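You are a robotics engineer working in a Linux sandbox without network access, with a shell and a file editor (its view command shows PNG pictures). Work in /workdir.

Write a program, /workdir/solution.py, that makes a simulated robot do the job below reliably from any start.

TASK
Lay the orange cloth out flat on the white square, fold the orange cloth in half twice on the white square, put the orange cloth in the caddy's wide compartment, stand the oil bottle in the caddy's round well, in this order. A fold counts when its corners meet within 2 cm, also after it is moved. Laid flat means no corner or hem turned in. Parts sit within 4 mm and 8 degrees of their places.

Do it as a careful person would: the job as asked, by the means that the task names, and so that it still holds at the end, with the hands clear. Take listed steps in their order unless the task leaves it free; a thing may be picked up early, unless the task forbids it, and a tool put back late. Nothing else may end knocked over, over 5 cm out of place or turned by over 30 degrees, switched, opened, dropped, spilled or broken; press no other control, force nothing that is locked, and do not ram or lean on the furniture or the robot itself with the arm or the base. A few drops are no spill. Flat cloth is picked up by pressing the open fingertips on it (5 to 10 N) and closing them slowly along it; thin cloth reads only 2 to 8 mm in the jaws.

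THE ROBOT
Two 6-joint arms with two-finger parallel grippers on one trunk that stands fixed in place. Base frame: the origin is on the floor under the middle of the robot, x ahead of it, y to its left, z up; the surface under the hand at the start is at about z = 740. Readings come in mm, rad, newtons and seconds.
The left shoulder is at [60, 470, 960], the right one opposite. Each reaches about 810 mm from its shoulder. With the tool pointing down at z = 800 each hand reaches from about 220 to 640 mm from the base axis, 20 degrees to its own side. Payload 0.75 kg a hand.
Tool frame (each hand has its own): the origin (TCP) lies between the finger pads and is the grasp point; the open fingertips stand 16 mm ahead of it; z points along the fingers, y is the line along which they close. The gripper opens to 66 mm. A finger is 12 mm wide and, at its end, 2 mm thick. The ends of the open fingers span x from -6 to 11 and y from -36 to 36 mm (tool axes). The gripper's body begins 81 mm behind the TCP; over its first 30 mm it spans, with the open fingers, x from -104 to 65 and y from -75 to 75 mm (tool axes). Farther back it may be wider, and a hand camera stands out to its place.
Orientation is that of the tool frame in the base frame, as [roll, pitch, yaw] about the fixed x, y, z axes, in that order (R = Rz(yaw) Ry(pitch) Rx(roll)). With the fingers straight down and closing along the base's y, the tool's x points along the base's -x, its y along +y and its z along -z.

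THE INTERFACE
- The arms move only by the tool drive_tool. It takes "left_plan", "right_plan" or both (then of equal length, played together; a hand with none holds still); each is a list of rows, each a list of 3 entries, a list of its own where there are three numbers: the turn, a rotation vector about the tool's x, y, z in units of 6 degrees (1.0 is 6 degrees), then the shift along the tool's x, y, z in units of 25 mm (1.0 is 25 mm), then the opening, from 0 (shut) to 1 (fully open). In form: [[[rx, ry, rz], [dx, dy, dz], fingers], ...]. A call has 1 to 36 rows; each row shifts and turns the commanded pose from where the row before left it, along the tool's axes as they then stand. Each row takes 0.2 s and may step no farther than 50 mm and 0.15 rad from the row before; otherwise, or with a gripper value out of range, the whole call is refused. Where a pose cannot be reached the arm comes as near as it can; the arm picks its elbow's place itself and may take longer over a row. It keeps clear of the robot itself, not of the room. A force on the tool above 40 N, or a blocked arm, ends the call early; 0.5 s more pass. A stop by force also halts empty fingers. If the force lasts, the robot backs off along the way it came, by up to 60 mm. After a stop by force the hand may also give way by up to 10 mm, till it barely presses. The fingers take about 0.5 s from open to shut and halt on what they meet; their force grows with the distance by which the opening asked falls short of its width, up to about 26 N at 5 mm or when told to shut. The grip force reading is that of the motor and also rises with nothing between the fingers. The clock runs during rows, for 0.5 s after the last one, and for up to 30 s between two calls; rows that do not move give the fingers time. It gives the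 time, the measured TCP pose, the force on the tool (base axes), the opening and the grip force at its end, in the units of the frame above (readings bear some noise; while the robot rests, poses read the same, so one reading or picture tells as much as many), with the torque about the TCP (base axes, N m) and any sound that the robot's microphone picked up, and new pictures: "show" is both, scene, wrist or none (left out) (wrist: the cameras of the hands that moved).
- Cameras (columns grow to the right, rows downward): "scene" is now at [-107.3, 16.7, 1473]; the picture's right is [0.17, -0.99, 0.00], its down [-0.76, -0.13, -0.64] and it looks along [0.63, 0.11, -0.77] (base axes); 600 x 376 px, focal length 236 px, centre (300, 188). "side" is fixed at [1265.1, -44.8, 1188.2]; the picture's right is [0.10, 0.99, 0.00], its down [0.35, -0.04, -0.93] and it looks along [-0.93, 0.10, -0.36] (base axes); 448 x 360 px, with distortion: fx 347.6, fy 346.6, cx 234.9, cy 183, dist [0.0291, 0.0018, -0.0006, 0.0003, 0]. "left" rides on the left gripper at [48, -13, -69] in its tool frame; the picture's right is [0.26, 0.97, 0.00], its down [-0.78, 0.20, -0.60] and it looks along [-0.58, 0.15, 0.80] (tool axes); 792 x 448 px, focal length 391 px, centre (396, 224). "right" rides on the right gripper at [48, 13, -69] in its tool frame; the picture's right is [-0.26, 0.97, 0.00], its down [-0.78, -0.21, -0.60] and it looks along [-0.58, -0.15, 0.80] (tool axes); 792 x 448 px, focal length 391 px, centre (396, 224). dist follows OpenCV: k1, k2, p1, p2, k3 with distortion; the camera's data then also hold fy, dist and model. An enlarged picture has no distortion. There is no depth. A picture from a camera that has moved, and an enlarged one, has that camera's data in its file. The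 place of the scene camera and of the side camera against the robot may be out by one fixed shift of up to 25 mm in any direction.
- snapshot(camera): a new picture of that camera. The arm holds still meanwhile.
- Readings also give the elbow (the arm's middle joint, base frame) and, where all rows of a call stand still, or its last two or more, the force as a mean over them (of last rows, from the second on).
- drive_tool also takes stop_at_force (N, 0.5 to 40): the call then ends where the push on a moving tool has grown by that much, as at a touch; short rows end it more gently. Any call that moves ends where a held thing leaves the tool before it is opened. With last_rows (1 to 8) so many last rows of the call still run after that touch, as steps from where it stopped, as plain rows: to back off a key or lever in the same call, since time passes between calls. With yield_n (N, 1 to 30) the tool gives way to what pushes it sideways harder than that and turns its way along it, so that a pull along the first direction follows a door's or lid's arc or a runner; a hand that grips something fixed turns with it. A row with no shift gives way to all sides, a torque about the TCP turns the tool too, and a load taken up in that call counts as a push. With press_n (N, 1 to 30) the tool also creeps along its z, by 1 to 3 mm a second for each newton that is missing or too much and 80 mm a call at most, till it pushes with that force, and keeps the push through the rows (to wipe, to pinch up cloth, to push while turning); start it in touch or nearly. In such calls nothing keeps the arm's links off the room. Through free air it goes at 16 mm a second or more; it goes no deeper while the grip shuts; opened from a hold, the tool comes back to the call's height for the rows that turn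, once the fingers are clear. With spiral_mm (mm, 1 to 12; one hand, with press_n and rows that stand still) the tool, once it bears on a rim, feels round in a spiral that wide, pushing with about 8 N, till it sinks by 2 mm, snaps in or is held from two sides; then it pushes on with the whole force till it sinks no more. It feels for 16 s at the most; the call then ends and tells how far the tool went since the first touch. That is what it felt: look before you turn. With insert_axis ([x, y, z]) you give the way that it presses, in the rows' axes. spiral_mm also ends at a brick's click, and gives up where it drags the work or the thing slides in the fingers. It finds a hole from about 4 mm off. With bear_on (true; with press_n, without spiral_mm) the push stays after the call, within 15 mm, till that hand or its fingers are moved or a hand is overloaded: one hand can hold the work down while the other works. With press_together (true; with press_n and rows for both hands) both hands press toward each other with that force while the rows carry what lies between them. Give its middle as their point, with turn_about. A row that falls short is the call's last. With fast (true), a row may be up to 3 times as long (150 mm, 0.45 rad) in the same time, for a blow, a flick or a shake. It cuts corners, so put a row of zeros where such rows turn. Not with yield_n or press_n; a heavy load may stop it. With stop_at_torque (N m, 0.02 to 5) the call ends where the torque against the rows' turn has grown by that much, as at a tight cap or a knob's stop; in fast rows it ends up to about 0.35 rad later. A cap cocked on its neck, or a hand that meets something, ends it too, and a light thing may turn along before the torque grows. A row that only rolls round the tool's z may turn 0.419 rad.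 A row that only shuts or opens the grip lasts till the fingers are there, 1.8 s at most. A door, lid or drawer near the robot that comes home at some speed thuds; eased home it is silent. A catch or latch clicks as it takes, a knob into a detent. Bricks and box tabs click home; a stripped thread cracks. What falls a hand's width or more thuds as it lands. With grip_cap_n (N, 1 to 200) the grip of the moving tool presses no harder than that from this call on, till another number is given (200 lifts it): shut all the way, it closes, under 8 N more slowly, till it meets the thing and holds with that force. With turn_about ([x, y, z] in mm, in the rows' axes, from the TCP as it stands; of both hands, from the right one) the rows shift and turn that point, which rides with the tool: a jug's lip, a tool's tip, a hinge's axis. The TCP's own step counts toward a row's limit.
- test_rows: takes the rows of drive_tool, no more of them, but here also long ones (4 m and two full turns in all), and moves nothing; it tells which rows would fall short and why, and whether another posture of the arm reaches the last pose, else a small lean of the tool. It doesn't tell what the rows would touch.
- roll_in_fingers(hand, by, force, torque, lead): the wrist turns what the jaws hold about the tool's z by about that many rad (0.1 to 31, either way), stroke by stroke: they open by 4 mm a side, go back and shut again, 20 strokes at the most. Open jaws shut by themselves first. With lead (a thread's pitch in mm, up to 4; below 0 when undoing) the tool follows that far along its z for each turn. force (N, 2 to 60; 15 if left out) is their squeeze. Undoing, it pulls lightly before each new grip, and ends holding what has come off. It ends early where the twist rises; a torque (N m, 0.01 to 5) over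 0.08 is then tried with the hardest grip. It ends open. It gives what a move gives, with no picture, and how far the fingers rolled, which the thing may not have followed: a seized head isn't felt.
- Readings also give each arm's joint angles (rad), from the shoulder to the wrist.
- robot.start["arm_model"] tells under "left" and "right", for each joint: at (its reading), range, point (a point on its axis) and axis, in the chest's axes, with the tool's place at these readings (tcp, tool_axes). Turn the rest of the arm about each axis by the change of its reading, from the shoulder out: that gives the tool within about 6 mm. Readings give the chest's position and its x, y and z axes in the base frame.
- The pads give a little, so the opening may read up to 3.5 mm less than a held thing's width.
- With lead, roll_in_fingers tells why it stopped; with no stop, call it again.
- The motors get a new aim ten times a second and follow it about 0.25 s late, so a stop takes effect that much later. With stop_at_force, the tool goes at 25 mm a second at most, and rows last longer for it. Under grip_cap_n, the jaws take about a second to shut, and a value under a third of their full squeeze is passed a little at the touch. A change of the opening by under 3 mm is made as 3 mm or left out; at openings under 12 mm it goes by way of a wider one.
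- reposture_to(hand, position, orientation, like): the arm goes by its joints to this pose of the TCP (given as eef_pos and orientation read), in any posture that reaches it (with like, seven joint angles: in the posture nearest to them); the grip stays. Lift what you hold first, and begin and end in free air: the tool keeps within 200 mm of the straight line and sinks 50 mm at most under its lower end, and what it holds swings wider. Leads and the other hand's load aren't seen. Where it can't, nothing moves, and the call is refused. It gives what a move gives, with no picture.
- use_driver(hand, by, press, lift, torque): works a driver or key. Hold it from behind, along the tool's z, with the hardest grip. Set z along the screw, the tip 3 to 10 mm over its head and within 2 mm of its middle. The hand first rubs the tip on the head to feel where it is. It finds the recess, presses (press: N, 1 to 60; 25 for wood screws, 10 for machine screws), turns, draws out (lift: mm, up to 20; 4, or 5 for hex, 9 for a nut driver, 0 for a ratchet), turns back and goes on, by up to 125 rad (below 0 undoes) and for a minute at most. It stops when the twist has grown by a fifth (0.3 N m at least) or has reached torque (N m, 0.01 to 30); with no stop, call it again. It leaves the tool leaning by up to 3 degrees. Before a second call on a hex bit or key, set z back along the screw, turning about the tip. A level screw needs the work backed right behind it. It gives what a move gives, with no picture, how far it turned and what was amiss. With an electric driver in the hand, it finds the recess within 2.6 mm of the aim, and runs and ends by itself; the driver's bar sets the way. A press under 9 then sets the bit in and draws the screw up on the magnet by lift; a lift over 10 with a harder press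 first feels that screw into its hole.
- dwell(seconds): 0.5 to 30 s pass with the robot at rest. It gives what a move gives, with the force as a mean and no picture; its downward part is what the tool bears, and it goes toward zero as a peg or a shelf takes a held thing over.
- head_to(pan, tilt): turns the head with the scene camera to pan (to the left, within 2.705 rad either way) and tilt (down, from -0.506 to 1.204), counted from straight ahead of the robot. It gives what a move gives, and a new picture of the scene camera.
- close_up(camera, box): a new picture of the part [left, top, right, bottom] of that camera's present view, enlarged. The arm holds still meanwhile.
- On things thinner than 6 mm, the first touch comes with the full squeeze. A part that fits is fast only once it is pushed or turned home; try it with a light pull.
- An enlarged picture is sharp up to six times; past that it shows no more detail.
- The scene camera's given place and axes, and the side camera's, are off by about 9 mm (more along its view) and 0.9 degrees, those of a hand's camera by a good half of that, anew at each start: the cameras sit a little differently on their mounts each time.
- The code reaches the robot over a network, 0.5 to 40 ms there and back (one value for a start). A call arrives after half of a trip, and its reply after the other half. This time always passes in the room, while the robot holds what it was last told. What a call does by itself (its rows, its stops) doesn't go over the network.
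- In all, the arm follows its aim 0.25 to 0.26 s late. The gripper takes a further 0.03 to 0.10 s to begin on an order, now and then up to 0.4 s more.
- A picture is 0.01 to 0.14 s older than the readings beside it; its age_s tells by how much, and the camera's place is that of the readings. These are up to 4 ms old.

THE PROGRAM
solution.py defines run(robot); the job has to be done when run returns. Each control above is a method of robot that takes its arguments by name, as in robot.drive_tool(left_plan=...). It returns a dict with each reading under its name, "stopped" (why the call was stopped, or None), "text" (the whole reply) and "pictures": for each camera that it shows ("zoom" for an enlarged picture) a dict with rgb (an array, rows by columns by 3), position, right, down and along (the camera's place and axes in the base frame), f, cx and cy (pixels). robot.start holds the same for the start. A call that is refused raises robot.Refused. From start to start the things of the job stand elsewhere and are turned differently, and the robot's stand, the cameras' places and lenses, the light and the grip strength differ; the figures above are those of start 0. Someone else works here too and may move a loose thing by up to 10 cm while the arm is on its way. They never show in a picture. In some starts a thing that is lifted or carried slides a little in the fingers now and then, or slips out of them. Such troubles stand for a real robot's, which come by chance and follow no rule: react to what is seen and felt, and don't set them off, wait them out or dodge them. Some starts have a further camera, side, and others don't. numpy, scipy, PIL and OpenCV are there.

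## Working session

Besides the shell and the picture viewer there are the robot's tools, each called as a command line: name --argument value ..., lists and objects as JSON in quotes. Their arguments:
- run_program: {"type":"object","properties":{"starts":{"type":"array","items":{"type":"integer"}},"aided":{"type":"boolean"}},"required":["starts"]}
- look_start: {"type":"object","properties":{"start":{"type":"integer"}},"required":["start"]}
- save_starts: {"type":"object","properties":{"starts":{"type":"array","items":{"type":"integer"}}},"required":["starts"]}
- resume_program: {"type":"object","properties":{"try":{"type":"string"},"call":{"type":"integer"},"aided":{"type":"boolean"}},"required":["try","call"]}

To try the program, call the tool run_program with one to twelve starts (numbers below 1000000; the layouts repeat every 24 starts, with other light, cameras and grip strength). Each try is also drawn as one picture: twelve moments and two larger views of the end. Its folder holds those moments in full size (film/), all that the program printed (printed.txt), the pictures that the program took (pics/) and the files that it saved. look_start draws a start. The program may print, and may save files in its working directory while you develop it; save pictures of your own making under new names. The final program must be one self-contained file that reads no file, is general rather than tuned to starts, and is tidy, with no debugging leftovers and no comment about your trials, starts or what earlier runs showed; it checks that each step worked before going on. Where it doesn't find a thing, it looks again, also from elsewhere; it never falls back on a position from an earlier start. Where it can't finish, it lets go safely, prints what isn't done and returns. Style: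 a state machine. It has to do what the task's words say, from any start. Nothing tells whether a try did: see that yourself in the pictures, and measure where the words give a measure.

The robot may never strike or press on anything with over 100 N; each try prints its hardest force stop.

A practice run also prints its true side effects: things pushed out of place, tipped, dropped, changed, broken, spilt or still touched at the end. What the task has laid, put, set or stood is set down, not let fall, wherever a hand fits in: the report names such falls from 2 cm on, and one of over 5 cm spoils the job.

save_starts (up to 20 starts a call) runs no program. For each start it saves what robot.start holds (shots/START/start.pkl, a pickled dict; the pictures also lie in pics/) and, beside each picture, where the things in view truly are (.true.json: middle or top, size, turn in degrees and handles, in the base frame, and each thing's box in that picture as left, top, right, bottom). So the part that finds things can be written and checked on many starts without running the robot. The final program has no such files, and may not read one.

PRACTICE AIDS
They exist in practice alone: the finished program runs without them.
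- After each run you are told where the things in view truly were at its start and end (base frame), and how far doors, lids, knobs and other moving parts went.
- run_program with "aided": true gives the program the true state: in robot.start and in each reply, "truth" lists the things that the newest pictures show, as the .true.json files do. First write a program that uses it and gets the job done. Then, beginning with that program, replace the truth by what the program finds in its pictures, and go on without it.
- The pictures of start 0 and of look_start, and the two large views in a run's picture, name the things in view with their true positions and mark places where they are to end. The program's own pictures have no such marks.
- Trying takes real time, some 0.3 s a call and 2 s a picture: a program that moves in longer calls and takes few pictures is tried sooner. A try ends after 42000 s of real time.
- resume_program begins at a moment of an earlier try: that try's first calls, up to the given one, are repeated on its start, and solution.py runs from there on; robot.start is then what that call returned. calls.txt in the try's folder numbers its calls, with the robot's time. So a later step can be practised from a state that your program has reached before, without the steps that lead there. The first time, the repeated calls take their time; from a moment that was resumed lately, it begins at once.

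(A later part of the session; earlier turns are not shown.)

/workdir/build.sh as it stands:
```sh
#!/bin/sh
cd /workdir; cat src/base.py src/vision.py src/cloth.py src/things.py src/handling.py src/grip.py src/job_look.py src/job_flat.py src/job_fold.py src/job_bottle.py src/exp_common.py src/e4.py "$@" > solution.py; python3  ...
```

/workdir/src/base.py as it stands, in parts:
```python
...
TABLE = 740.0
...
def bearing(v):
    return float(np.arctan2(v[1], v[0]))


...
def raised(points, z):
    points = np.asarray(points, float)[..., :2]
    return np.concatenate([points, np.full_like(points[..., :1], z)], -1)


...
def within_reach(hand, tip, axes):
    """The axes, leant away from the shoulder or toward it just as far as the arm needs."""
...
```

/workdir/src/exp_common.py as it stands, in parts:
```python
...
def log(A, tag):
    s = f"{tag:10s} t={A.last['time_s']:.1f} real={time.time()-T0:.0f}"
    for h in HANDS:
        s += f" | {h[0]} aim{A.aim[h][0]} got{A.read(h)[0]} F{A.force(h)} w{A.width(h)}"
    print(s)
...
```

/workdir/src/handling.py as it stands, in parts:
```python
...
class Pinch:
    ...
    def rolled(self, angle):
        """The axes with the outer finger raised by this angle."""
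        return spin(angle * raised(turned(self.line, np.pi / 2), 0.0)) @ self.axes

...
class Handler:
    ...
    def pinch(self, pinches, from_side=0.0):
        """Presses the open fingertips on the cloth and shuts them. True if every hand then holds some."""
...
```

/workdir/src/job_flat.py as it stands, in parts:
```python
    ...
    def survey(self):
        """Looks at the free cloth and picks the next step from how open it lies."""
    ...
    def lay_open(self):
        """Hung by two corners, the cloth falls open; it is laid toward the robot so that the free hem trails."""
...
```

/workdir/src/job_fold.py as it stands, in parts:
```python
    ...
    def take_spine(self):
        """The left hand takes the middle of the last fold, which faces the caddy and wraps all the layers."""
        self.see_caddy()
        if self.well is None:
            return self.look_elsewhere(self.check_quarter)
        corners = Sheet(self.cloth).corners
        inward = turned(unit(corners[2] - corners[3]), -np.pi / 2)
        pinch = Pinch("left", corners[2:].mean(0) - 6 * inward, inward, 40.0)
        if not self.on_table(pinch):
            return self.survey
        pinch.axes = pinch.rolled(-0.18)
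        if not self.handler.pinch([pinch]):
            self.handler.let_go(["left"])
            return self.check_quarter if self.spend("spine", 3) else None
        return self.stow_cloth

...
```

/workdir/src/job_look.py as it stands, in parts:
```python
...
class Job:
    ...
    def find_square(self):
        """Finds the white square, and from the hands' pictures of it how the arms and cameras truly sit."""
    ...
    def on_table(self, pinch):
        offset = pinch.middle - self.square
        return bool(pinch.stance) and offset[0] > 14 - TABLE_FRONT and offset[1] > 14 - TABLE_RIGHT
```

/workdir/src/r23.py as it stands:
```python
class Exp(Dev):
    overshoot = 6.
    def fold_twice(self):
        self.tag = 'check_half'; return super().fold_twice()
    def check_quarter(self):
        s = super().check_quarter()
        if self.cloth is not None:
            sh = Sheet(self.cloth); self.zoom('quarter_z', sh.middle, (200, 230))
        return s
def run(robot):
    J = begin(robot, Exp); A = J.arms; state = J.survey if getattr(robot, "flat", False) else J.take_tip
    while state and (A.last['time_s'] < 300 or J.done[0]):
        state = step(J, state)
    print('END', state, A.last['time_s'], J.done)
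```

```bash
cd /workdir && (timeout 280 python3 sur/mock.py 5 flat > /tmp/m5.txt 2>&1 & timeout 280 python3 sur/mock.py 4 flat > /tmp/m4.txt 2>&1; wait); for k in 4 5; do tail -5 /tmp/m$k.txt; grep -v "hover\|press_on\|pinch<" sur/out$k/log.txt | cut -c1-170 | head -60; done
```

```text
done 4 307.39999999999304 132
## find_square 0 call 2
dS [0. 0.]
STATE {'square': [600.0, 10.0], 'dS': [0.0, 0.0], 'offsets': {'left': [0.0, 0.0, 0.0, 0.0, 0.0, 0.0], 'right': [0.0, 0.0, 0.0, 0.0, 0.0, 0.0]}, 'mount': {'left': [0.0, 0.
## survey 1.9 call 4
LOOK 1 survey area 1.00 [[450, -140, 741], [450, 160, 741], [750, 160, 741], [750, -140, 741]] (1.0, 746) real 0
   sheet sides [302.5 301.  299.5 300.1] fill 1.000 gaps [0.  2.1 0.3 0. ] wav [0.9 1.5 0.4 1.2] yaw 0.00 mid [-0.5 -0.1]
## smooth_corners 3.800000000000001 call 7
  smooth<smooth_corners    t=6.5 | l [490.9 121.6 753.8] lag[ 0. -0. -0.] F[0 0 0] w13.0 | r [ 490.5 -102.1  753.8] lag[ 0.  0. -0.] F[0 0 0] w13.0
  smooth<smooth_corners    t=9.7 | l [472.2 140.4 740.6] lag[-0.  -0.   0.2] F[0 0 0] w66.0 | r [ 471.7 -120.9  740.6] lag[ 0.  -0.   0.2] F[0 0 0] w66.0
  smooth<smooth_corners    t=10.6 | l [472.2 140.4 790.4] lag[-0. -0.  0.] F[0 0 0] w66.0 | r [ 471.7 -120.9  790.4] lag[ 0. -0.  0.] F[0 0 0] w66.0
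## survey 10.599999999999998 call 11
LOOK 2 survey area 1.00 [[450, -140, 741], [450, 160, 741], [750, 160, 741], [750, -140, 741]] (1.0, 746) real 1
   sheet sides [302.5 301.  299.5 300.1] fill 1.000 gaps [0.  2.1 0.3 0. ] wav [0.9 1.5 0.4 1.2] yaw 0.00 mid [-0.5 -0.1]
## fold_once 13.29999999999999 call 14
  PINCH [('l', [599.0, 147.0], 'yaw 1.78 tilt -0.38 askew 0.20 op 38', 133), ('r', [600.0, -126.0], 'yaw 1.27 tilt 0.42 askew 0.30 op 38', 135)]
  shut_on<pinch            t=21.1 | l [599.8 143.6 743.8] lag[-0.   0.   1.2] F[0 0 0] w2.0 | r [ 602.4 -117.9  744.2] lag[-0.  -0.   1.2] F[0 0 0] w2.0
  lay<fold_once            t=21.8 | l [599.8 141.6 785. ] lag[-0.  0. -0.] F[0 0 0] w2.0 | r [ 602.4 -115.9  785. ] lag[-0. -0. -0.] F[0 0 0] w2.0
  lay<fold_once            t=23.9 | l [664.  173.5 907. ] lag[ 0.  0. -0.] F[0 0 0] w2.0 | r [664. -90. 907.] lag[ 0. -0.  0.] F[0 0 0] w2.0
LOOK 3 hang None [[642, -103, 767], [651, 175, 765], [680, 189, 766], [677, -93, 764]] (0.13, 909) real 4
   hand->corners {'left': [311, 143, 143, 303], 'right': [142, 301, 313, 144]}
  put_down<lay             t=26.2 | l [434.  173.5 748. ] lag[ 0. -0.  0.] F[0 0 0] w2.0 | r [434. -90. 748.] lag[0. 0. 0.] F[0 0 0] w2.0
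## fold_twice 28.29999999999995 call 23
LOOK 4 check_half area 0.49 [[562, -103, 741], [561, 196, 741], [582, 185, 741], [547, -113, 742]] (0.49, 764) real 12
   sheet sides [134.9 309.1 151.7 299.5] fill 0.984 gaps [12.1  8.4 11.5  0. ] wav [4.  1.5 3.5 2.6] yaw -0.04 mid [-101.5   34.4]
   SPREAD check_half [18, 23, 288, 299, 300, 309]
  fan<fold_twice           t=37.5 | l [434. -93. 752.] lag[ 0. -0. -0.] F[0 0 0] w2.0
## check_quarter 39.60000000000003 call 28
LOOK 5 check_quarter area 0.24 [[547, -120, 741], [552, -118, 744], [569, -122, 741], [449, -157, 741]] (0.25, 795) real 21
   sheet sides [147.4 164.  190.  104.2] fill 0.991 gaps [ 0.   6.2 18.4  5.6] wav [ 8.7 19.7  9.3  5.3] yaw 0.29 mid [-117.9  -77.2]
   SPREAD check_quarter [6, 17, 22, 104, 110, 125]
LOOK 6 quarter_z None [[547, -120, 741], [552, -118, 744], [569, -122, 741], [449, -157, 741]] (0.25, 795) real 21
## survey 43.900000000000084 call 32
LOOK 7 survey area 0.24 [[547, -120, 741], [552, -118, 744], [569, -122, 741], [449, -157, 741]] (0.25, 795) real 21
## take_tip 46.20000000000011 call 35
LOOK 8 take_tip area 0.24 [[547, -120, 741], [552, -118, 744], [569, -122, 741], [449, -157, 741]] (0.25, 795) real 21
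  PINCH [('r', [488.0, 1.0], 'yaw 0.07 tilt 0.42 askew 0.19 op 30', 146)]
  shut_on<pinch            t=54.6 | r [497.6 -13.2 744.2] lag[-0.  -0.   1.2] F[0 0 0] w2.0
  lay_kite<take_tip        t=55.7 | r [499.4 -38.1 830. ] lag[-0. -0. -0.] F[0 0 0] w2.0
  lay_kite<take_tip        t=58.6 | r [ 375.  170. 1185.] lag[-0.  0. -0.] F[0 0 0] w2.0
LOOK 9 hang None [[416, 152, 1057], [397, 136, 1043], [345, 170, 949], [329, 146, 925]] (0.09, 1198) real 26
   hand->corners {'right': [136, 148, 238, 265]}
  put_down<lay_kite        t=63.3 | r [ 488. -358.  754.] lag[ 0.  0. -0.] F[0 0 0] w2.0
## take_tail 63.3000000000003 call 45
LOOK 10 take_tail area 0.24 [[536, -249, 742], [468, -284, 766], [373, -180, 741], [351, -209, 759]] (0.21, 793) real 31
## take_tip 65.20000000000032 call 48
LOOK 11 take_tip area 0.25 [[522, -245, 741], [473, -289, 758], [371, -180, 741], [349, -210, 756]] (0.23, 793) real 32
  PINCH [('r', [374.0, -194.0], 'yaw 0.18 tilt 0.00 askew 0.00 op 30', 1)]
  shut_on<pinch            t=72.6 | r [ 379.6 -207.9  740.5] lag[-0.  -0.   1.2] F[0 0 0] w2.0
  lay_kite<take_tip        t=73.7 | r [ 383.9 -232.5  830. ] lag[-0. -0. -0.] F[0 0 0] w2.0
  lay_kite<take_tip        t=77.4 | r [ 375.  170. 1185.] lag[-0.  0. -0.] F[0 0 0] w2.0
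LOOK 12 hang None [[391, 174, 963], [411, 157, 910], [369, 184, 1179], [371, 192, 1200]] (0.09, 1200) real 40
   hand->corners {'right': [223, 278, 16, 27]}
  put_down<lay_kite        t=82.1 | r [ 488. -358.  754.] lag[ 0.  0. -0.] F[0 0 0] w2.0
## take_tail 82.1000000000005 call 58
LOOK 13 take_tail area 0.37 [[553, -152, 743], [461, -158, 742], [483, -344, 748], [494, -341, 771]] (0.35, 790) real 45
## take_tip 84.00000000000053 call 61
LOOK 14 take_tip area 0.37 [[554, -151, 743], [461, -159, 742], [491, -337, 758], [522, -376, 747]] (0.36, 797) real 46
  PINCH [('r', [445.0, -137.0], 'yaw 0.61 tilt 0.00 askew 0.00 op 30', 40)]
  shut_on<pinch            t=91.8 | r [ 455.4 -148.3  740.5] lag[-0.  -0.   1.2] F[0 0 0] w2.0
  lay_kite<take_tip        t=92.9 | r [ 469.7 -168.8  830. ] lag[-0. -0. -0.] F[0 0 0] w2.0
done 5 71.4000000000004 30
## find_square 0 call 2
dS [0. 0.]
STATE {'square': [500.0, -90.0], 'dS': [0.0, 0.0], 'offsets': {'left': [0.0, 0.0, 0.0, 0.0, 0.0, 0.0], 'right': [0.0, 0.0, 0.0, 0.0, 0.0, 0.0]}, 'mount': {'left': [0.0, 0
## survey 1.9 call 4
LOOK 1 survey area 1.00 [[350, -240, 741], [350, 60, 741], [650, 60, 741], [650, -240, 741]] (1.0, 745) real 1
   sheet sides [298.1 299.5 298.9 300.4] fill 1.000 gaps [0.  0.  0.1 0. ] wav [0.9 3.3 0.4 0.9] yaw 0.00 mid [-1.3  0.2]
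## smooth_corners 3.800000000000001 call 7
  smooth<smooth_corners    t=7.9 | l [384.4  15.1 755.9] lag[ 0.  0. -0.] F[0 0 0] w13.0 | r [ 391.1 -202.   753.8] lag[ 0.  0. -0.] F[0 0 0] w13.0
  smooth<smooth_corners    t=11.1 | l [365.7  33.9 742.6] lag[ 0.  -0.   0.1] F[0 0 0] w66.0 | r [ 372.4 -220.8  740.9] lag[-0. -0. -0.] F[0 0 0] w66.0
  smooth<smooth_corners    t=12.0 | l [365.7  33.9 792.5] lag[ 0. -0.  0.] F[0 0 0] w66.0 | r [ 372.4 -220.8  790.9] lag[-0. -0. -0.] F[0 0 0] w66.0
  smooth<smooth_corners    t=15.5 | l [612.8  15.9 760.2] lag[-0.  0.  0.] F[0 0 0] w13.0 | r [ 612.5 -194.4  755.8] lag[-0. -0. -0.] F[0 0 0] w13.0
  smooth<smooth_corners    t=18.7 | l [631.6  34.6 746.9] lag[0.  0.  0.1] F[0 0 0] w66.0 | r [ 631.2 -213.1  742.5] lag[-0.  -0.   0.1] F[0 0 0] w66.0
  smooth<smooth_corners    t=19.6 | l [631.6  34.6 796.8] lag[ 0. -0.  0.] F[0 0 0] w66.0 | r [ 631.2 -213.1  792.4] lag[ 0. -0.  0.] F[0 0 0] w66.0
## survey 19.599999999999977 call 15
LOOK 2 survey area 1.00 [[350, -240, 741], [350, 60, 741], [650, 60, 741], [650, -240, 741]] (1.0, 745) real 1
   sheet sides [298.1 299.5 298.9 300.4] fill 1.000 gaps [0.  0.  0.1 0. ] wav [0.9 3.3 0.4 0.9] yaw 0.00 mid [-1.3  0.2]
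## fold_once 21.69999999999997 call 18
  PINCH [('l', [499.0, 49.0], 'yaw 1.57 tilt -0.22 askew 0.00 op 38', 132), ('r', [498.0, -229.0], 'yaw 1.57 tilt 0.00 askew 0.00 op 38', 131)]
  shut_on<pinch            t=29.1 | l [498.9  47.3 742.5] lag[-0.   0.   1.2] F[0 0 0] w2.0 | r [ 498.5 -226.2  740.5] lag[0.  0.  1.2] F[0 0 0] w2.0
  lay<fold_once            t=30.0 | l [498.9  45.3 785. ] lag[-0.  0. -0.] F[0 0 0] w2.0 | r [ 498.5 -224.2  785. ] lag[0. 0. 0.] F[0 0 0] w2.0
  lay<fold_once            t=32.1 | l [564.   79.8 907. ] lag[-0.  0.  0.] F[0 0 0] w2.0 | r [ 564.  -195.7  907. ] lag[ 0. -0.  0.] F[0 0 0] w2.0
LOOK 3 hang None [[543, -204, 764], [566, 92, 769], [571, 82, 764], [579, -196, 766]] (0.09, 909) real 3
   hand->corners {'left': [319, 139, 143, 310], 'right': [145, 319, 312, 142]}
  put_down<lay             t=34.4 | l [334.   79.8 747.5] lag[ 0. -0.  0.] F[0 0 0] w2.0 | r [ 334.  -195.7  747.5] lag[0. 0. 0.] F[0 0 0] w2.0
## fold_twice 36.49999999999999 call 27
LOOK 4 check_half area 0.48 [[462, -206, 741], [465, 94, 741], [484, 85, 741], [443, -212, 742]] (0.48, 765) real 12
   sheet sides [137.3 303.5 153.9 299.1] fill 0.990 gaps [11.7  2.3 10.   3.5] wav [4.6 1.1 3.  0.9] yaw -0.05 mid [-100.6   35.6]
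   SPREAD check_half [19, 21, 291, 299, 300, 306]
  fan<fold_twice           t=45.9 | l [ 334.  -195.6  752. ] lag[-0. -0.  0.] F[0 0 0] w2.0
## check_quarter 48.000000000000135 call 32
LOOK 5 check_quarter area 0.24 [[456, -220, 741], [390, -202, 743], [465, -214, 741], [421, -243, 741]] (0.24, 790) real 22
   sheet sides [176.1 156.7 136.1 130.2] fill 0.955 gaps [ 1.3 18.8  5.   4.1] wav [17.7  3.4  2.6  3.9] yaw 0.06 mid [-122.2  -79.7]
   SPREAD check_quarter [10, 41, 51, 52, 68, 75]
LOOK 6 quarter_z None [[456, -220, 741], [390, -202, 743], [465, -214, 741], [421, -243, 741]] (0.24, 790) real 22
## take_spine 52.50000000000019 call 36
  PINCH [('l', [379.0, -112.0], 'yaw -0.68 tilt 0.62 askew 0.78 op 40', 103)]
  shut_on<pinch            t=60.0 | l [ 373.1 -131.6  748.3] lag[-0.  0. -0.] F[0 0 0] w2.0
## stow_cloth 60.00000000000028 call 40
  stow_cloth<<module>      t=61.7 | l [ 388.9 -112.3  780. ] lag[0. 0. 0.] F[0 0 0] w2.0
LOOK 7 hang None [[458, -201, 741], [438, -185, 743], [488, -158, 741], [417, -220, 741]] (0.22, 819) real 26
   hand->corners {'left': [119, 95, 116, 118]}
  put_down<stow_cloth      t=66.8 | l [475. 312. 760.] lag[ 0. -0.  0.] F[0 0 0] w2.0
## check_stowed 68.70000000000037 call 45
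LOOK 8 stowed None [[569, 256, 741], [531, 236, 741], [574, 263, 743], [524, 208, 741]] (0.22, 795) real 37
   SPREAD check_stowed [8, 28, 42, 50, 65, 74]
## take_bottle 71.4000000000004 call 47
## take_bottle 71.4000000000004 call 48
END None 71.4000000000004 [True, True, True, False]
```

```bash
cd /workdir && python3 - <<'P'
s=open('src/job_fold.py').read()
s=s.replace('''inward, inward, 40.0)
        if not self.on_table(pinch):
            return self.survey
        pinch.axes = pinch.rolled(-0.18)
''','''inward, inward, 40.0, stance=(bearing(inward) + np.pi / 2, 0.0))
        if not self.on_table(pinch):
            return self.survey
        pinch.axes = within_reach("left", raised(pinch.middle + 24 * inward, TABLE), pinch.rolled(-0.18))
''')
open('src/job_fold.py','w').write(s)
P
./build.sh src/r23.py
```

```text
(no output)
```

run_program --starts '[3,5,6,7,8,9,10,11,12,14,16,21]' --aided true

```text
start 3: the program ran to its end; ended at 309 s after 190 calls; force stops 0; side effects: ck cloth is still touched; picture: runs/028_start3/film.png
truly, at the start (base frame, mm): orange cloth middle [542.0, -361.0, 761.0], its own corners [[589.0, -368.0, 741.0], [554.0, -260.0, 742.0], [608.0, -356.0, 768.0], [467.0, -448.0, 741.0]], 19% lying open; white square top [500.0, 10.0, 740.0], turned -90.0 degrees; caddy's wide compartment top [475.0, 340.0, 746.0], turned -90.0 degrees; brown oil bottle middle [486.0, 499.0, 797.0], turned -95.0 degrees
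truly, at the end (base frame, mm): orange cloth middle [549.0, -11.0, 747.0], its own corners [[486.0, -20.0, 743.0], [616.0, -166.0, 742.0], [396.0, -5.0, 753.0], [605.0, 158.0, 758.0]], 52% lying open; white square top [500.0, 10.0, 740.0], turned -90.0 degrees; caddy's wide compartment top [475.0, 340.0, 746.0], turned -90.0 degrees; brown oil bottle middle [486.0, 499.0, 797.0], turned -95.0 degrees; wooden care caddy middle [500.0, 340.0, 760.0], turned -90.0 degrees; cutlery insert leaflet middle [731.0, 70.0, 558.0], turned -90.0 degrees

start 5: the program ran to its end; ended at 250 s after 179 calls; force stops 0; side effects: none; picture: runs/028_start5/film.png
truly, at the start (base frame, mm): orange cloth middle [519.0, -290.0, 761.0], its own corners [[554.0, -300.0, 741.0], [524.0, -194.0, 744.0], [572.0, -290.0, 769.0], [472.0, -413.0, 741.0]], 21% lying open; white square top [500.0, 110.0, 740.0], turned -90.0 degrees; caddy's wide compartment top [475.0, 440.0, 746.0], turned -90.0 degrees; brown oil bottle middle [514.0, 602.0, 797.0], turned -68.0 degrees; wooden care caddy middle [500.0, 440.0, 760.0], turned -90.0 degrees
truly, at the end (base frame, mm): orange cloth middle [668.0, 74.0, 753.0], its own corners [[689.0, -42.0, 741.0], [676.0, 88.0, 741.0], [699.0, 256.0, 747.0], [678.0, 98.0, 775.0]], 32% lying open; white square top [500.0, 110.0, 740.0], turned -90.0 degrees; caddy's wide compartment top [475.0, 440.0, 746.0], turned -90.0 degrees; brown oil bottle middle [514.0, 602.0, 797.0], turned -68.0 degrees; wooden care caddy middle [500.0, 440.0, 760.0], turned -90.0 degrees

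start 6: the program ran to its end; ended at 297 s after 188 calls; force stops 0; side effects: none; picture: runs/028_start6/film.png
truly, at the start (base frame, mm): orange cloth middle [511.0, -379.0, 759.0], its own corners [[560.0, -370.0, 741.0], [484.0, -304.0, 741.0], [477.0, -313.0, 806.0], [458.0, -516.0, 741.0]], 25% lying open; white square top [500.0, 10.0, 740.0], turned -90.0 degrees; caddy's wide compartment top [475.0, 340.0, 746.0], turned -90.0 degrees; brown oil bottle middle [506.0, 508.0, 797.0], turned -90.0 degrees
truly, at the end (base frame, mm): orange cloth middle [382.0, 324.0, 765.0], its own corners [[452.0, 245.0, 776.0], [418.0, 241.0, 787.0], [450.0, 278.0, 755.0], [443.0, 261.0, 770.0]], 23% lying open; white square top [500.0, 10.0, 740.0], turned -90.0 degrees; caddy's wide compartment top [470.0, 340.0, 746.0], turned -90.0 degrees; brown oil bottle middle [598.0, 341.0, 803.0], turned -107.0 degrees

start 7: the program ran to its end; ended at 336 s after 209 calls; force stops 0; side effects: none; picture: runs/028_start7/film.png
truly, at the start (base frame, mm): orange cloth middle [457.0, -335.0, 760.0], its own corners [[511.0, -348.0, 741.0], [453.0, -252.0, 742.0], [395.0, -275.0, 799.0], [393.0, -444.0, 741.0]], 25% lying open; white square top [450.0, 60.0, 740.0], turned -90.0 degrees; caddy's wide compartment top [425.0, 390.0, 746.0], turned -90.0 degrees; brown oil bottle middle [419.0, 572.0, 797.0], turned -117.0 degrees; wooden care caddy middle [450.0, 390.0, 760.0], turned -90.0 degrees
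truly, at the end (base frame, mm): orange cloth middle [412.0, 344.0, 754.0], its own corners [[467.0, 339.0, 761.0], [464.0, 320.0, 753.0], [476.0, 307.0, 777.0], [478.0, 321.0, 773.0]], 21% lying open; white square top [450.0, 60.0, 740.0], turned -90.0 degrees; caddy's wide compartment top [425.0, 390.0, 746.0], turned -90.0 degrees; brown oil bottle middle [553.0, 390.0, 803.0], turned -142.0 degrees; wooden care caddy middle [450.0, 390.0, 760.0], turned -90.0 degrees

start 8: the program ran to its end; ended at 306 s after 193 calls; force stops 0; side effects: none; picture: runs/028_start8/film.png
truly, at the start (base frame, mm): orange cloth middle [425.0, -413.0, 761.0], its own corners [[472.0, -408.0, 741.0], [423.0, -323.0, 741.0], [482.0, -367.0, 764.0], [349.0, -492.0, 742.0]], 20% lying open; white square top [400.0, 10.0, 740.0], turned -90.0 degrees; caddy's wide compartment top [375.0, 340.0, 746.0], turned -90.0 degrees; brown oil bottle middle [348.0, 506.0, 797.0], turned -120.0 degrees; wooden care caddy middle [400.0, 340.0, 760.0], turned -90.0 degrees
truly, at the end (base frame, mm): orange cloth middle [336.0, 309.0, 758.0], its own corners [[401.0, 246.0, 775.0], [381.0, 255.0, 795.0], [391.0, 251.0, 785.0], [387.0, 248.0, 780.0]], 22% lying open; white square top [400.0, 10.0, 740.0], turned -90.0 degrees; caddy's wide compartment top [375.0, 340.0, 746.0], turned -90.0 degrees; brown oil bottle middle [501.0, 341.0, 803.0], turned -143.0 degrees; wooden care caddy middle [400.0, 340.0, 760.0], turned -90.0 degrees

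start 9: the program ran to its end; ended at 301 s after 193 calls; force stops 0; side effects: ck cloth is still touched; picture: runs/028_start9/film.png
truly, at the start (base frame, mm): orange cloth middle [476.0, -311.0, 761.0], its own corners [[512.0, -328.0, 741.0], [482.0, -206.0, 742.0], [535.0, -262.0, 770.0], [392.0, -409.0, 741.0]], 21% lying open; white square top [550.0, 60.0, 740.0], turned -90.0 degrees; caddy's wide compartment top [525.0, 390.0, 746.0], turned -90.0 degrees; brown oil bottle middle [563.0, 564.0, 797.0], turned -68.0 degrees
truly, at the end (base frame, mm): orange cloth middle [429.0, -200.0, 748.0], its own corners [[425.0, -112.0, 763.0], [456.0, -334.0, 767.0], [419.0, -134.0, 743.0], [398.0, -73.0, 741.0]], 47% lying open; white square top [550.0, 60.0, 740.0], turned -90.0 degrees; caddy's wide compartment top [525.0, 390.0, 746.0], turned -90.0 degrees; brown oil bottle middle [563.0, 564.0, 797.0], turned -68.0 degrees; wooden care caddy middle [550.0, 390.0, 760.0], turned -90.0 degrees

start 10: the program ran to its end; ended at 301 s after 193 calls; force stops 0; side effects: none; picture: runs/028_start10/film.png
truly, at the start (base frame, mm): orange cloth middle [535.0, -362.0, 762.0], its own corners [[576.0, -358.0, 741.0], [517.0, -273.0, 741.0], [608.0, -326.0, 783.0], [471.0, -487.0, 741.0]], 22% lying open; white square top [600.0, 10.0, 740.0], turned -90.0 degrees; caddy's wide compartment top [575.0, 340.0, 746.0], turned -90.0 degrees; brown oil bottle middle [597.0, 520.0, 797.0], turned -93.0 degrees
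truly, at the end (base frame, mm): orange cloth middle [463.0, -10.0, 742.0], its own corners [[329.0, 156.0, 741.0], [603.0, 117.0, 741.0], [598.0, -181.0, 741.0], [308.0, -152.0, 741.0]], 99% lying open; white square top [600.0, 10.0, 740.0], turned -90.0 degrees; caddy's wide compartment top [575.0, 340.0, 746.0], turned -90.0 degrees; brown oil bottle middle [597.0, 520.0, 797.0], turned -93.0 degrees; wooden care caddy middle [600.0, 340.0, 760.0], turned -90.0 degrees

start 11: the program ran to its end; ended at 302 s after 191 calls; force stops 0; side effects: none; picture: runs/028_start11/film.png
truly, at the start (base frame, mm): orange cloth middle [500.0, -407.0, 759.0], its own corners [[553.0, -402.0, 741.0], [499.0, -300.0, 741.0], [449.0, -411.0, 776.0], [479.0, -518.0, 741.0]], 26% lying open; white square top [500.0, -90.0, 740.0], turned -90.0 degrees; caddy's wide compartment top [475.0, 240.0, 746.0], turned -90.0 degrees; brown oil bottle middle [464.0, 423.0, 797.0], turned -123.0 degrees
truly, at the end (base frame, mm): orange cloth middle [415.0, -295.0, 748.0], its own corners [[391.0, -212.0, 743.0], [407.0, -187.0, 741.0], [405.0, -243.0, 746.0], [425.0, -482.0, 749.0]], 39% lying open; white square top [500.0, -90.0, 740.0], turned -90.0 degrees; caddy's wide compartment top [475.0, 242.0, 746.0], turned -90.0 degrees; brown oil bottle middle [464.0, 423.0, 797.0], turned -123.0 degrees; wooden care caddy middle [500.0, 242.0, 760.0], turned -90.0 degrees

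start 12: the program ran to its end; ended at 326 s after 197 calls; force stops 0; side effects: none; picture: runs/028_start12/film.png
truly, at the start (base frame, mm): orange cloth middle [587.0, -316.0, 760.0], its own corners [[631.0, -327.0, 741.0], [594.0, -217.0, 741.0], [642.0, -306.0, 763.0], [489.0, -402.0, 741.0]], 22% lying open; white square top [600.0, 10.0, 740.0], turned -90.0 degrees; caddy's wide compartment top [575.0, 340.0, 746.0], turned -90.0 degrees; brown oil bottle middle [567.0, 528.0, 797.0], turned -84.0 degrees
truly, at the end (base frame, mm): orange cloth middle [565.0, 362.0, 750.0], its own corners [[644.0, 297.0, 762.0], [631.0, 288.0, 748.0], [635.0, 291.0, 748.0], [632.0, 291.0, 762.0]], 26% lying open; white square top [600.0, 10.0, 740.0], turned -90.0 degrees; caddy's wide compartment top [575.0, 340.0, 746.0], turned -90.0 degrees; brown oil bottle middle [702.0, 341.0, 803.0], turned -102.0 degrees

start 14: the program ran to its end; ended at 206 s after 137 calls; force stops 0; side effects: none; picture: runs/028_start14/film.png
truly, at the start (base frame, mm): orange cloth middle [504.0, -298.0, 760.0], its own corners [[549.0, -288.0, 741.0], [474.0, -231.0, 741.0], [510.0, -263.0, 827.0], [447.0, -435.0, 742.0]], 25% lying open; white square top [500.0, 10.0, 740.0], turned -90.0 degrees; caddy's wide compartment top [475.0, 340.0, 746.0], turned -90.0 degrees; brown oil bottle middle [491.0, 498.0, 797.0], turned -75.0 degrees
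truly, at the end (base frame, mm): orange cloth middle [475.0, 379.0, 752.0], its own corners [[537.0, 297.0, 747.0], [527.0, 320.0, 753.0], [527.0, 289.0, 752.0], [537.0, 296.0, 749.0]], 25% lying open; white square top [500.0, 10.0, 740.0], turned -90.0 degrees; caddy's wide compartment top [473.0, 352.0, 746.0], turned -91.0 degrees; brown oil bottle middle [600.0, 348.0, 803.0], turned -91.0 degrees

start 16: the program ran to its end; ended at 229 s after 146 calls; force stops 0; side effects: none; picture: runs/028_start16/film.png
truly, at the start (base frame, mm): orange cloth middle [589.0, -334.0, 760.0], its own corners [[631.0, -364.0, 741.0], [603.0, -247.0, 741.0], [615.0, -323.0, 783.0], [540.0, -448.0, 741.0]], 23% lying open; white square top [550.0, 60.0, 740.0], turned -90.0 degrees; caddy's wide compartment top [525.0, 390.0, 746.0], turned -90.0 degrees; brown oil bottle middle [527.0, 564.0, 797.0], turned -109.0 degrees
truly, at the end (base frame, mm): orange cloth middle [519.0, 398.0, 750.0], its own corners [[588.0, 321.0, 747.0], [590.0, 320.0, 748.0], [577.0, 313.0, 748.0], [585.0, 336.0, 764.0]], 27% lying open; white square top [550.0, 60.0, 740.0], turned -90.0 degrees; caddy's wide compartment top [525.0, 390.0, 746.0], turned -90.0 degrees; brown oil bottle middle [652.0, 390.0, 803.0], turned -129.0 degrees

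start 21: the program ran to its end; ended at 309 s after 200 calls; force stops 0; side effects: ck cloth is still touched; picture: runs/028_start21/film.png
truly, at the start (base frame, mm): orange cloth middle [429.0, -349.0, 761.0], its own corners [[471.0, -359.0, 741.0], [425.0, -254.0, 741.0], [488.0, -318.0, 756.0], [384.0, -457.0, 743.0]], 19% lying open; white square top [400.0, 10.0, 740.0], turned -90.0 degrees; caddy's wide compartment top [375.0, 340.0, 746.0], turned -90.0 degrees; brown oil bottle middle [368.0, 504.0, 797.0], turned -94.0 degrees; wooden care caddy middle [400.0, 340.0, 760.0], turned -90.0 degrees
truly, at the end (base frame, mm): orange cloth middle [556.0, -7.0, 747.0], its own corners [[568.0, -200.0, 758.0], [457.0, -84.0, 754.0], [558.0, 168.0, 741.0], [497.0, 58.0, 747.0]], 49% lying open; white square top [400.0, 10.0, 740.0], turned -90.0 degrees; caddy's wide compartment top [375.0, 340.0, 746.0], turned -90.0 degrees; brown oil bottle middle [368.0, 504.0, 797.0], turned -94.0 degrees; wooden care caddy middle [400.0, 340.0, 760.0], turned -90.0 degrees; work light battery middle [1006.0, 357.0, 823.0], turned -170.0 degrees
```

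```bash
cd /workdir; cat > seq.sh <<'E'
#!/bin/sh
cd /workdir; for k in $(ls runs | grep ^$1 | sed "s/$1_start//" | sort -n); do echo -n "$k: "; grep '^##\|SPREAD\|^END\|STOP.*limit' runs/$1_start$k/log.txt | awk '/^##/{printf "%s@%d ", $2, $3} /SPREAD/{$1="";$2=""; gsub(/ /,""); printf "%s ", $0} /STOP/{printf "FORCE "} /^END/{printf "END"}' | sed 's/take_//g; s/find_square@[0-9]* //; s/survey@[0-9]* //g; s/_corners//g; s/lay_open@[0-9]*/LAY/g; s/tail@[0-9]*/t/g; s/check_//g'; echo; tail -n 2 runs/$1_start$k/printed.txt | cut -c1-200; done
E
chmod +x seq.sh; ./seq.sh 028
```

```text
3: tip@19 t tip@40 t apex@73 LAY tip@93 t tip@112 t apex@150 LAY hem@172 LAY hem@192 LAY hem@213 LAY hem@233 LAY hem@254 LAY tip@274 t END
5: tip@20 tip@35 t tip@55 t tip@74 t tip@93 t tip@113 tip@124 t apex@157 LAY smooth@181 smooth@199 hem@207 LAY tip@241 tip@247 END
6: tip@19 t tip@40 t apex@73 LAY hem@96 tip@96 t apex@136 LAY smooth@158 hem@176 LAY smooth@195 tug@213 fold_once@220 fold_twice@237 [11,46,302,312,313,323] quarter@248 [13,18,28,38,39,49] spine@252 stow_cloth@260 stowed@267 [19,23,35,36,39,58] bottle@269 carry_bottle@278 insert_bottle@285 leave_bottle@291 bottle@294 END
7: tip@20 tip@34 t apex@68 tip@75 t tip@96 t tip@115 t apex@154 LAY hem@178 LAY hem@198 LAY smooth@218 smooth@236 tug@248 fold_once@256 fold_twice@274 [4,41,281,282,310,311] quarter@286 [3,23,25,28,28,41] spine@290 stow_cloth@298 stowed@305 [14,21,24,25,30,36] bottle@307 carry_bottle@316 insert_bottle@324 leave_bottle@330 bottle@333 END
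8: tip@19 t tip@39 t tip@59 t tip@78 t apex@112 tip@116 t apex@153 LAY hem@175 LAY smooth@199 smooth@217 fold_once@225 fold_twice@243 [7,13,306,308,312,314] quarter@255 [6,6,9,12,13,19] spine@259 stow_cloth@267 stowed@274 [7,14,15,15,17,30] bottle@277 carry_bottle@286 insert_bottle@294 leave_bottle@300 bottle@303 END
9: tip@19 t tip@39 t apex@73 LAY hem@95 hem@110 tip@125 tip@140 t t t t tip@225 t tip@248 t tip@283 END
10: tip@18 t tip@38 t tip@57 t tip@77 t apex@111 LAY smooth@135 smooth@153 hem@162 LAY smooth@178 smooth@196 hem@205 hem@220 hem@238 hem@256 LAY smooth@282 END
11: tip@18 t tip@42 t apex@75 LAY hem@98 LAY hem@123 LAY hem@148 LAY hem@168 LAY hem@193 LAY tip@214 t tip@246 t tip@265 t tip@283 t END
12: tip@18 t apex@53 LAY hem@75 LAY smooth@96 tug@114 hem@114 LAY smooth@133 tug@151 hem@151 LAY smooth@171 tug@189 hem@189 LAY smooth@215 tug@233 fold_once@242 fold_twice@261 [1,14,288,288,292,292] quarter@273 [13,15,17,18,19,25] spine@277 stow_cloth@285 stowed@293 [4,14,14,14,18,21] bottle@296 carry_bottle@306 insert_bottle@314 leave_bottle@320 bottle@323 END
14: tip@20 t tip@39 t apex@72 LAY smooth@95 tug@114 tug@121 fold_once@128 fold_twice@144 [5,22,280,284,295,299] quarter@156 [3,16,18,18,19,27] spine@160 stow_cloth@168 stowed@175 [2,12,13,25,26,31] bottle@178 carry_bottle@187 insert_bottle@194 leave_bottle@200 bottle@203 END
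16: tip@19 t apex@54 LAY smooth@77 smooth@95 hem@103 LAY smooth@122 tug@140 fold_once@148 fold_twice@166 [3,13,312,313,314,315] quarter@177 [3,16,16,21,22,28] spine@181 stow_cloth@190 stowed@198 [2,13,14,22,23,29] bottle@200 carry_bottle@210 insert_bottle@217 leave_bottle@223 bottle@226 END
21: tip@19 tip@34 t tip@55 t tip@74 t apex@108 tip@112 t apex@152 tip@158 t tip@180 t tip@199 t tip@218 t tip@249 t t END
```

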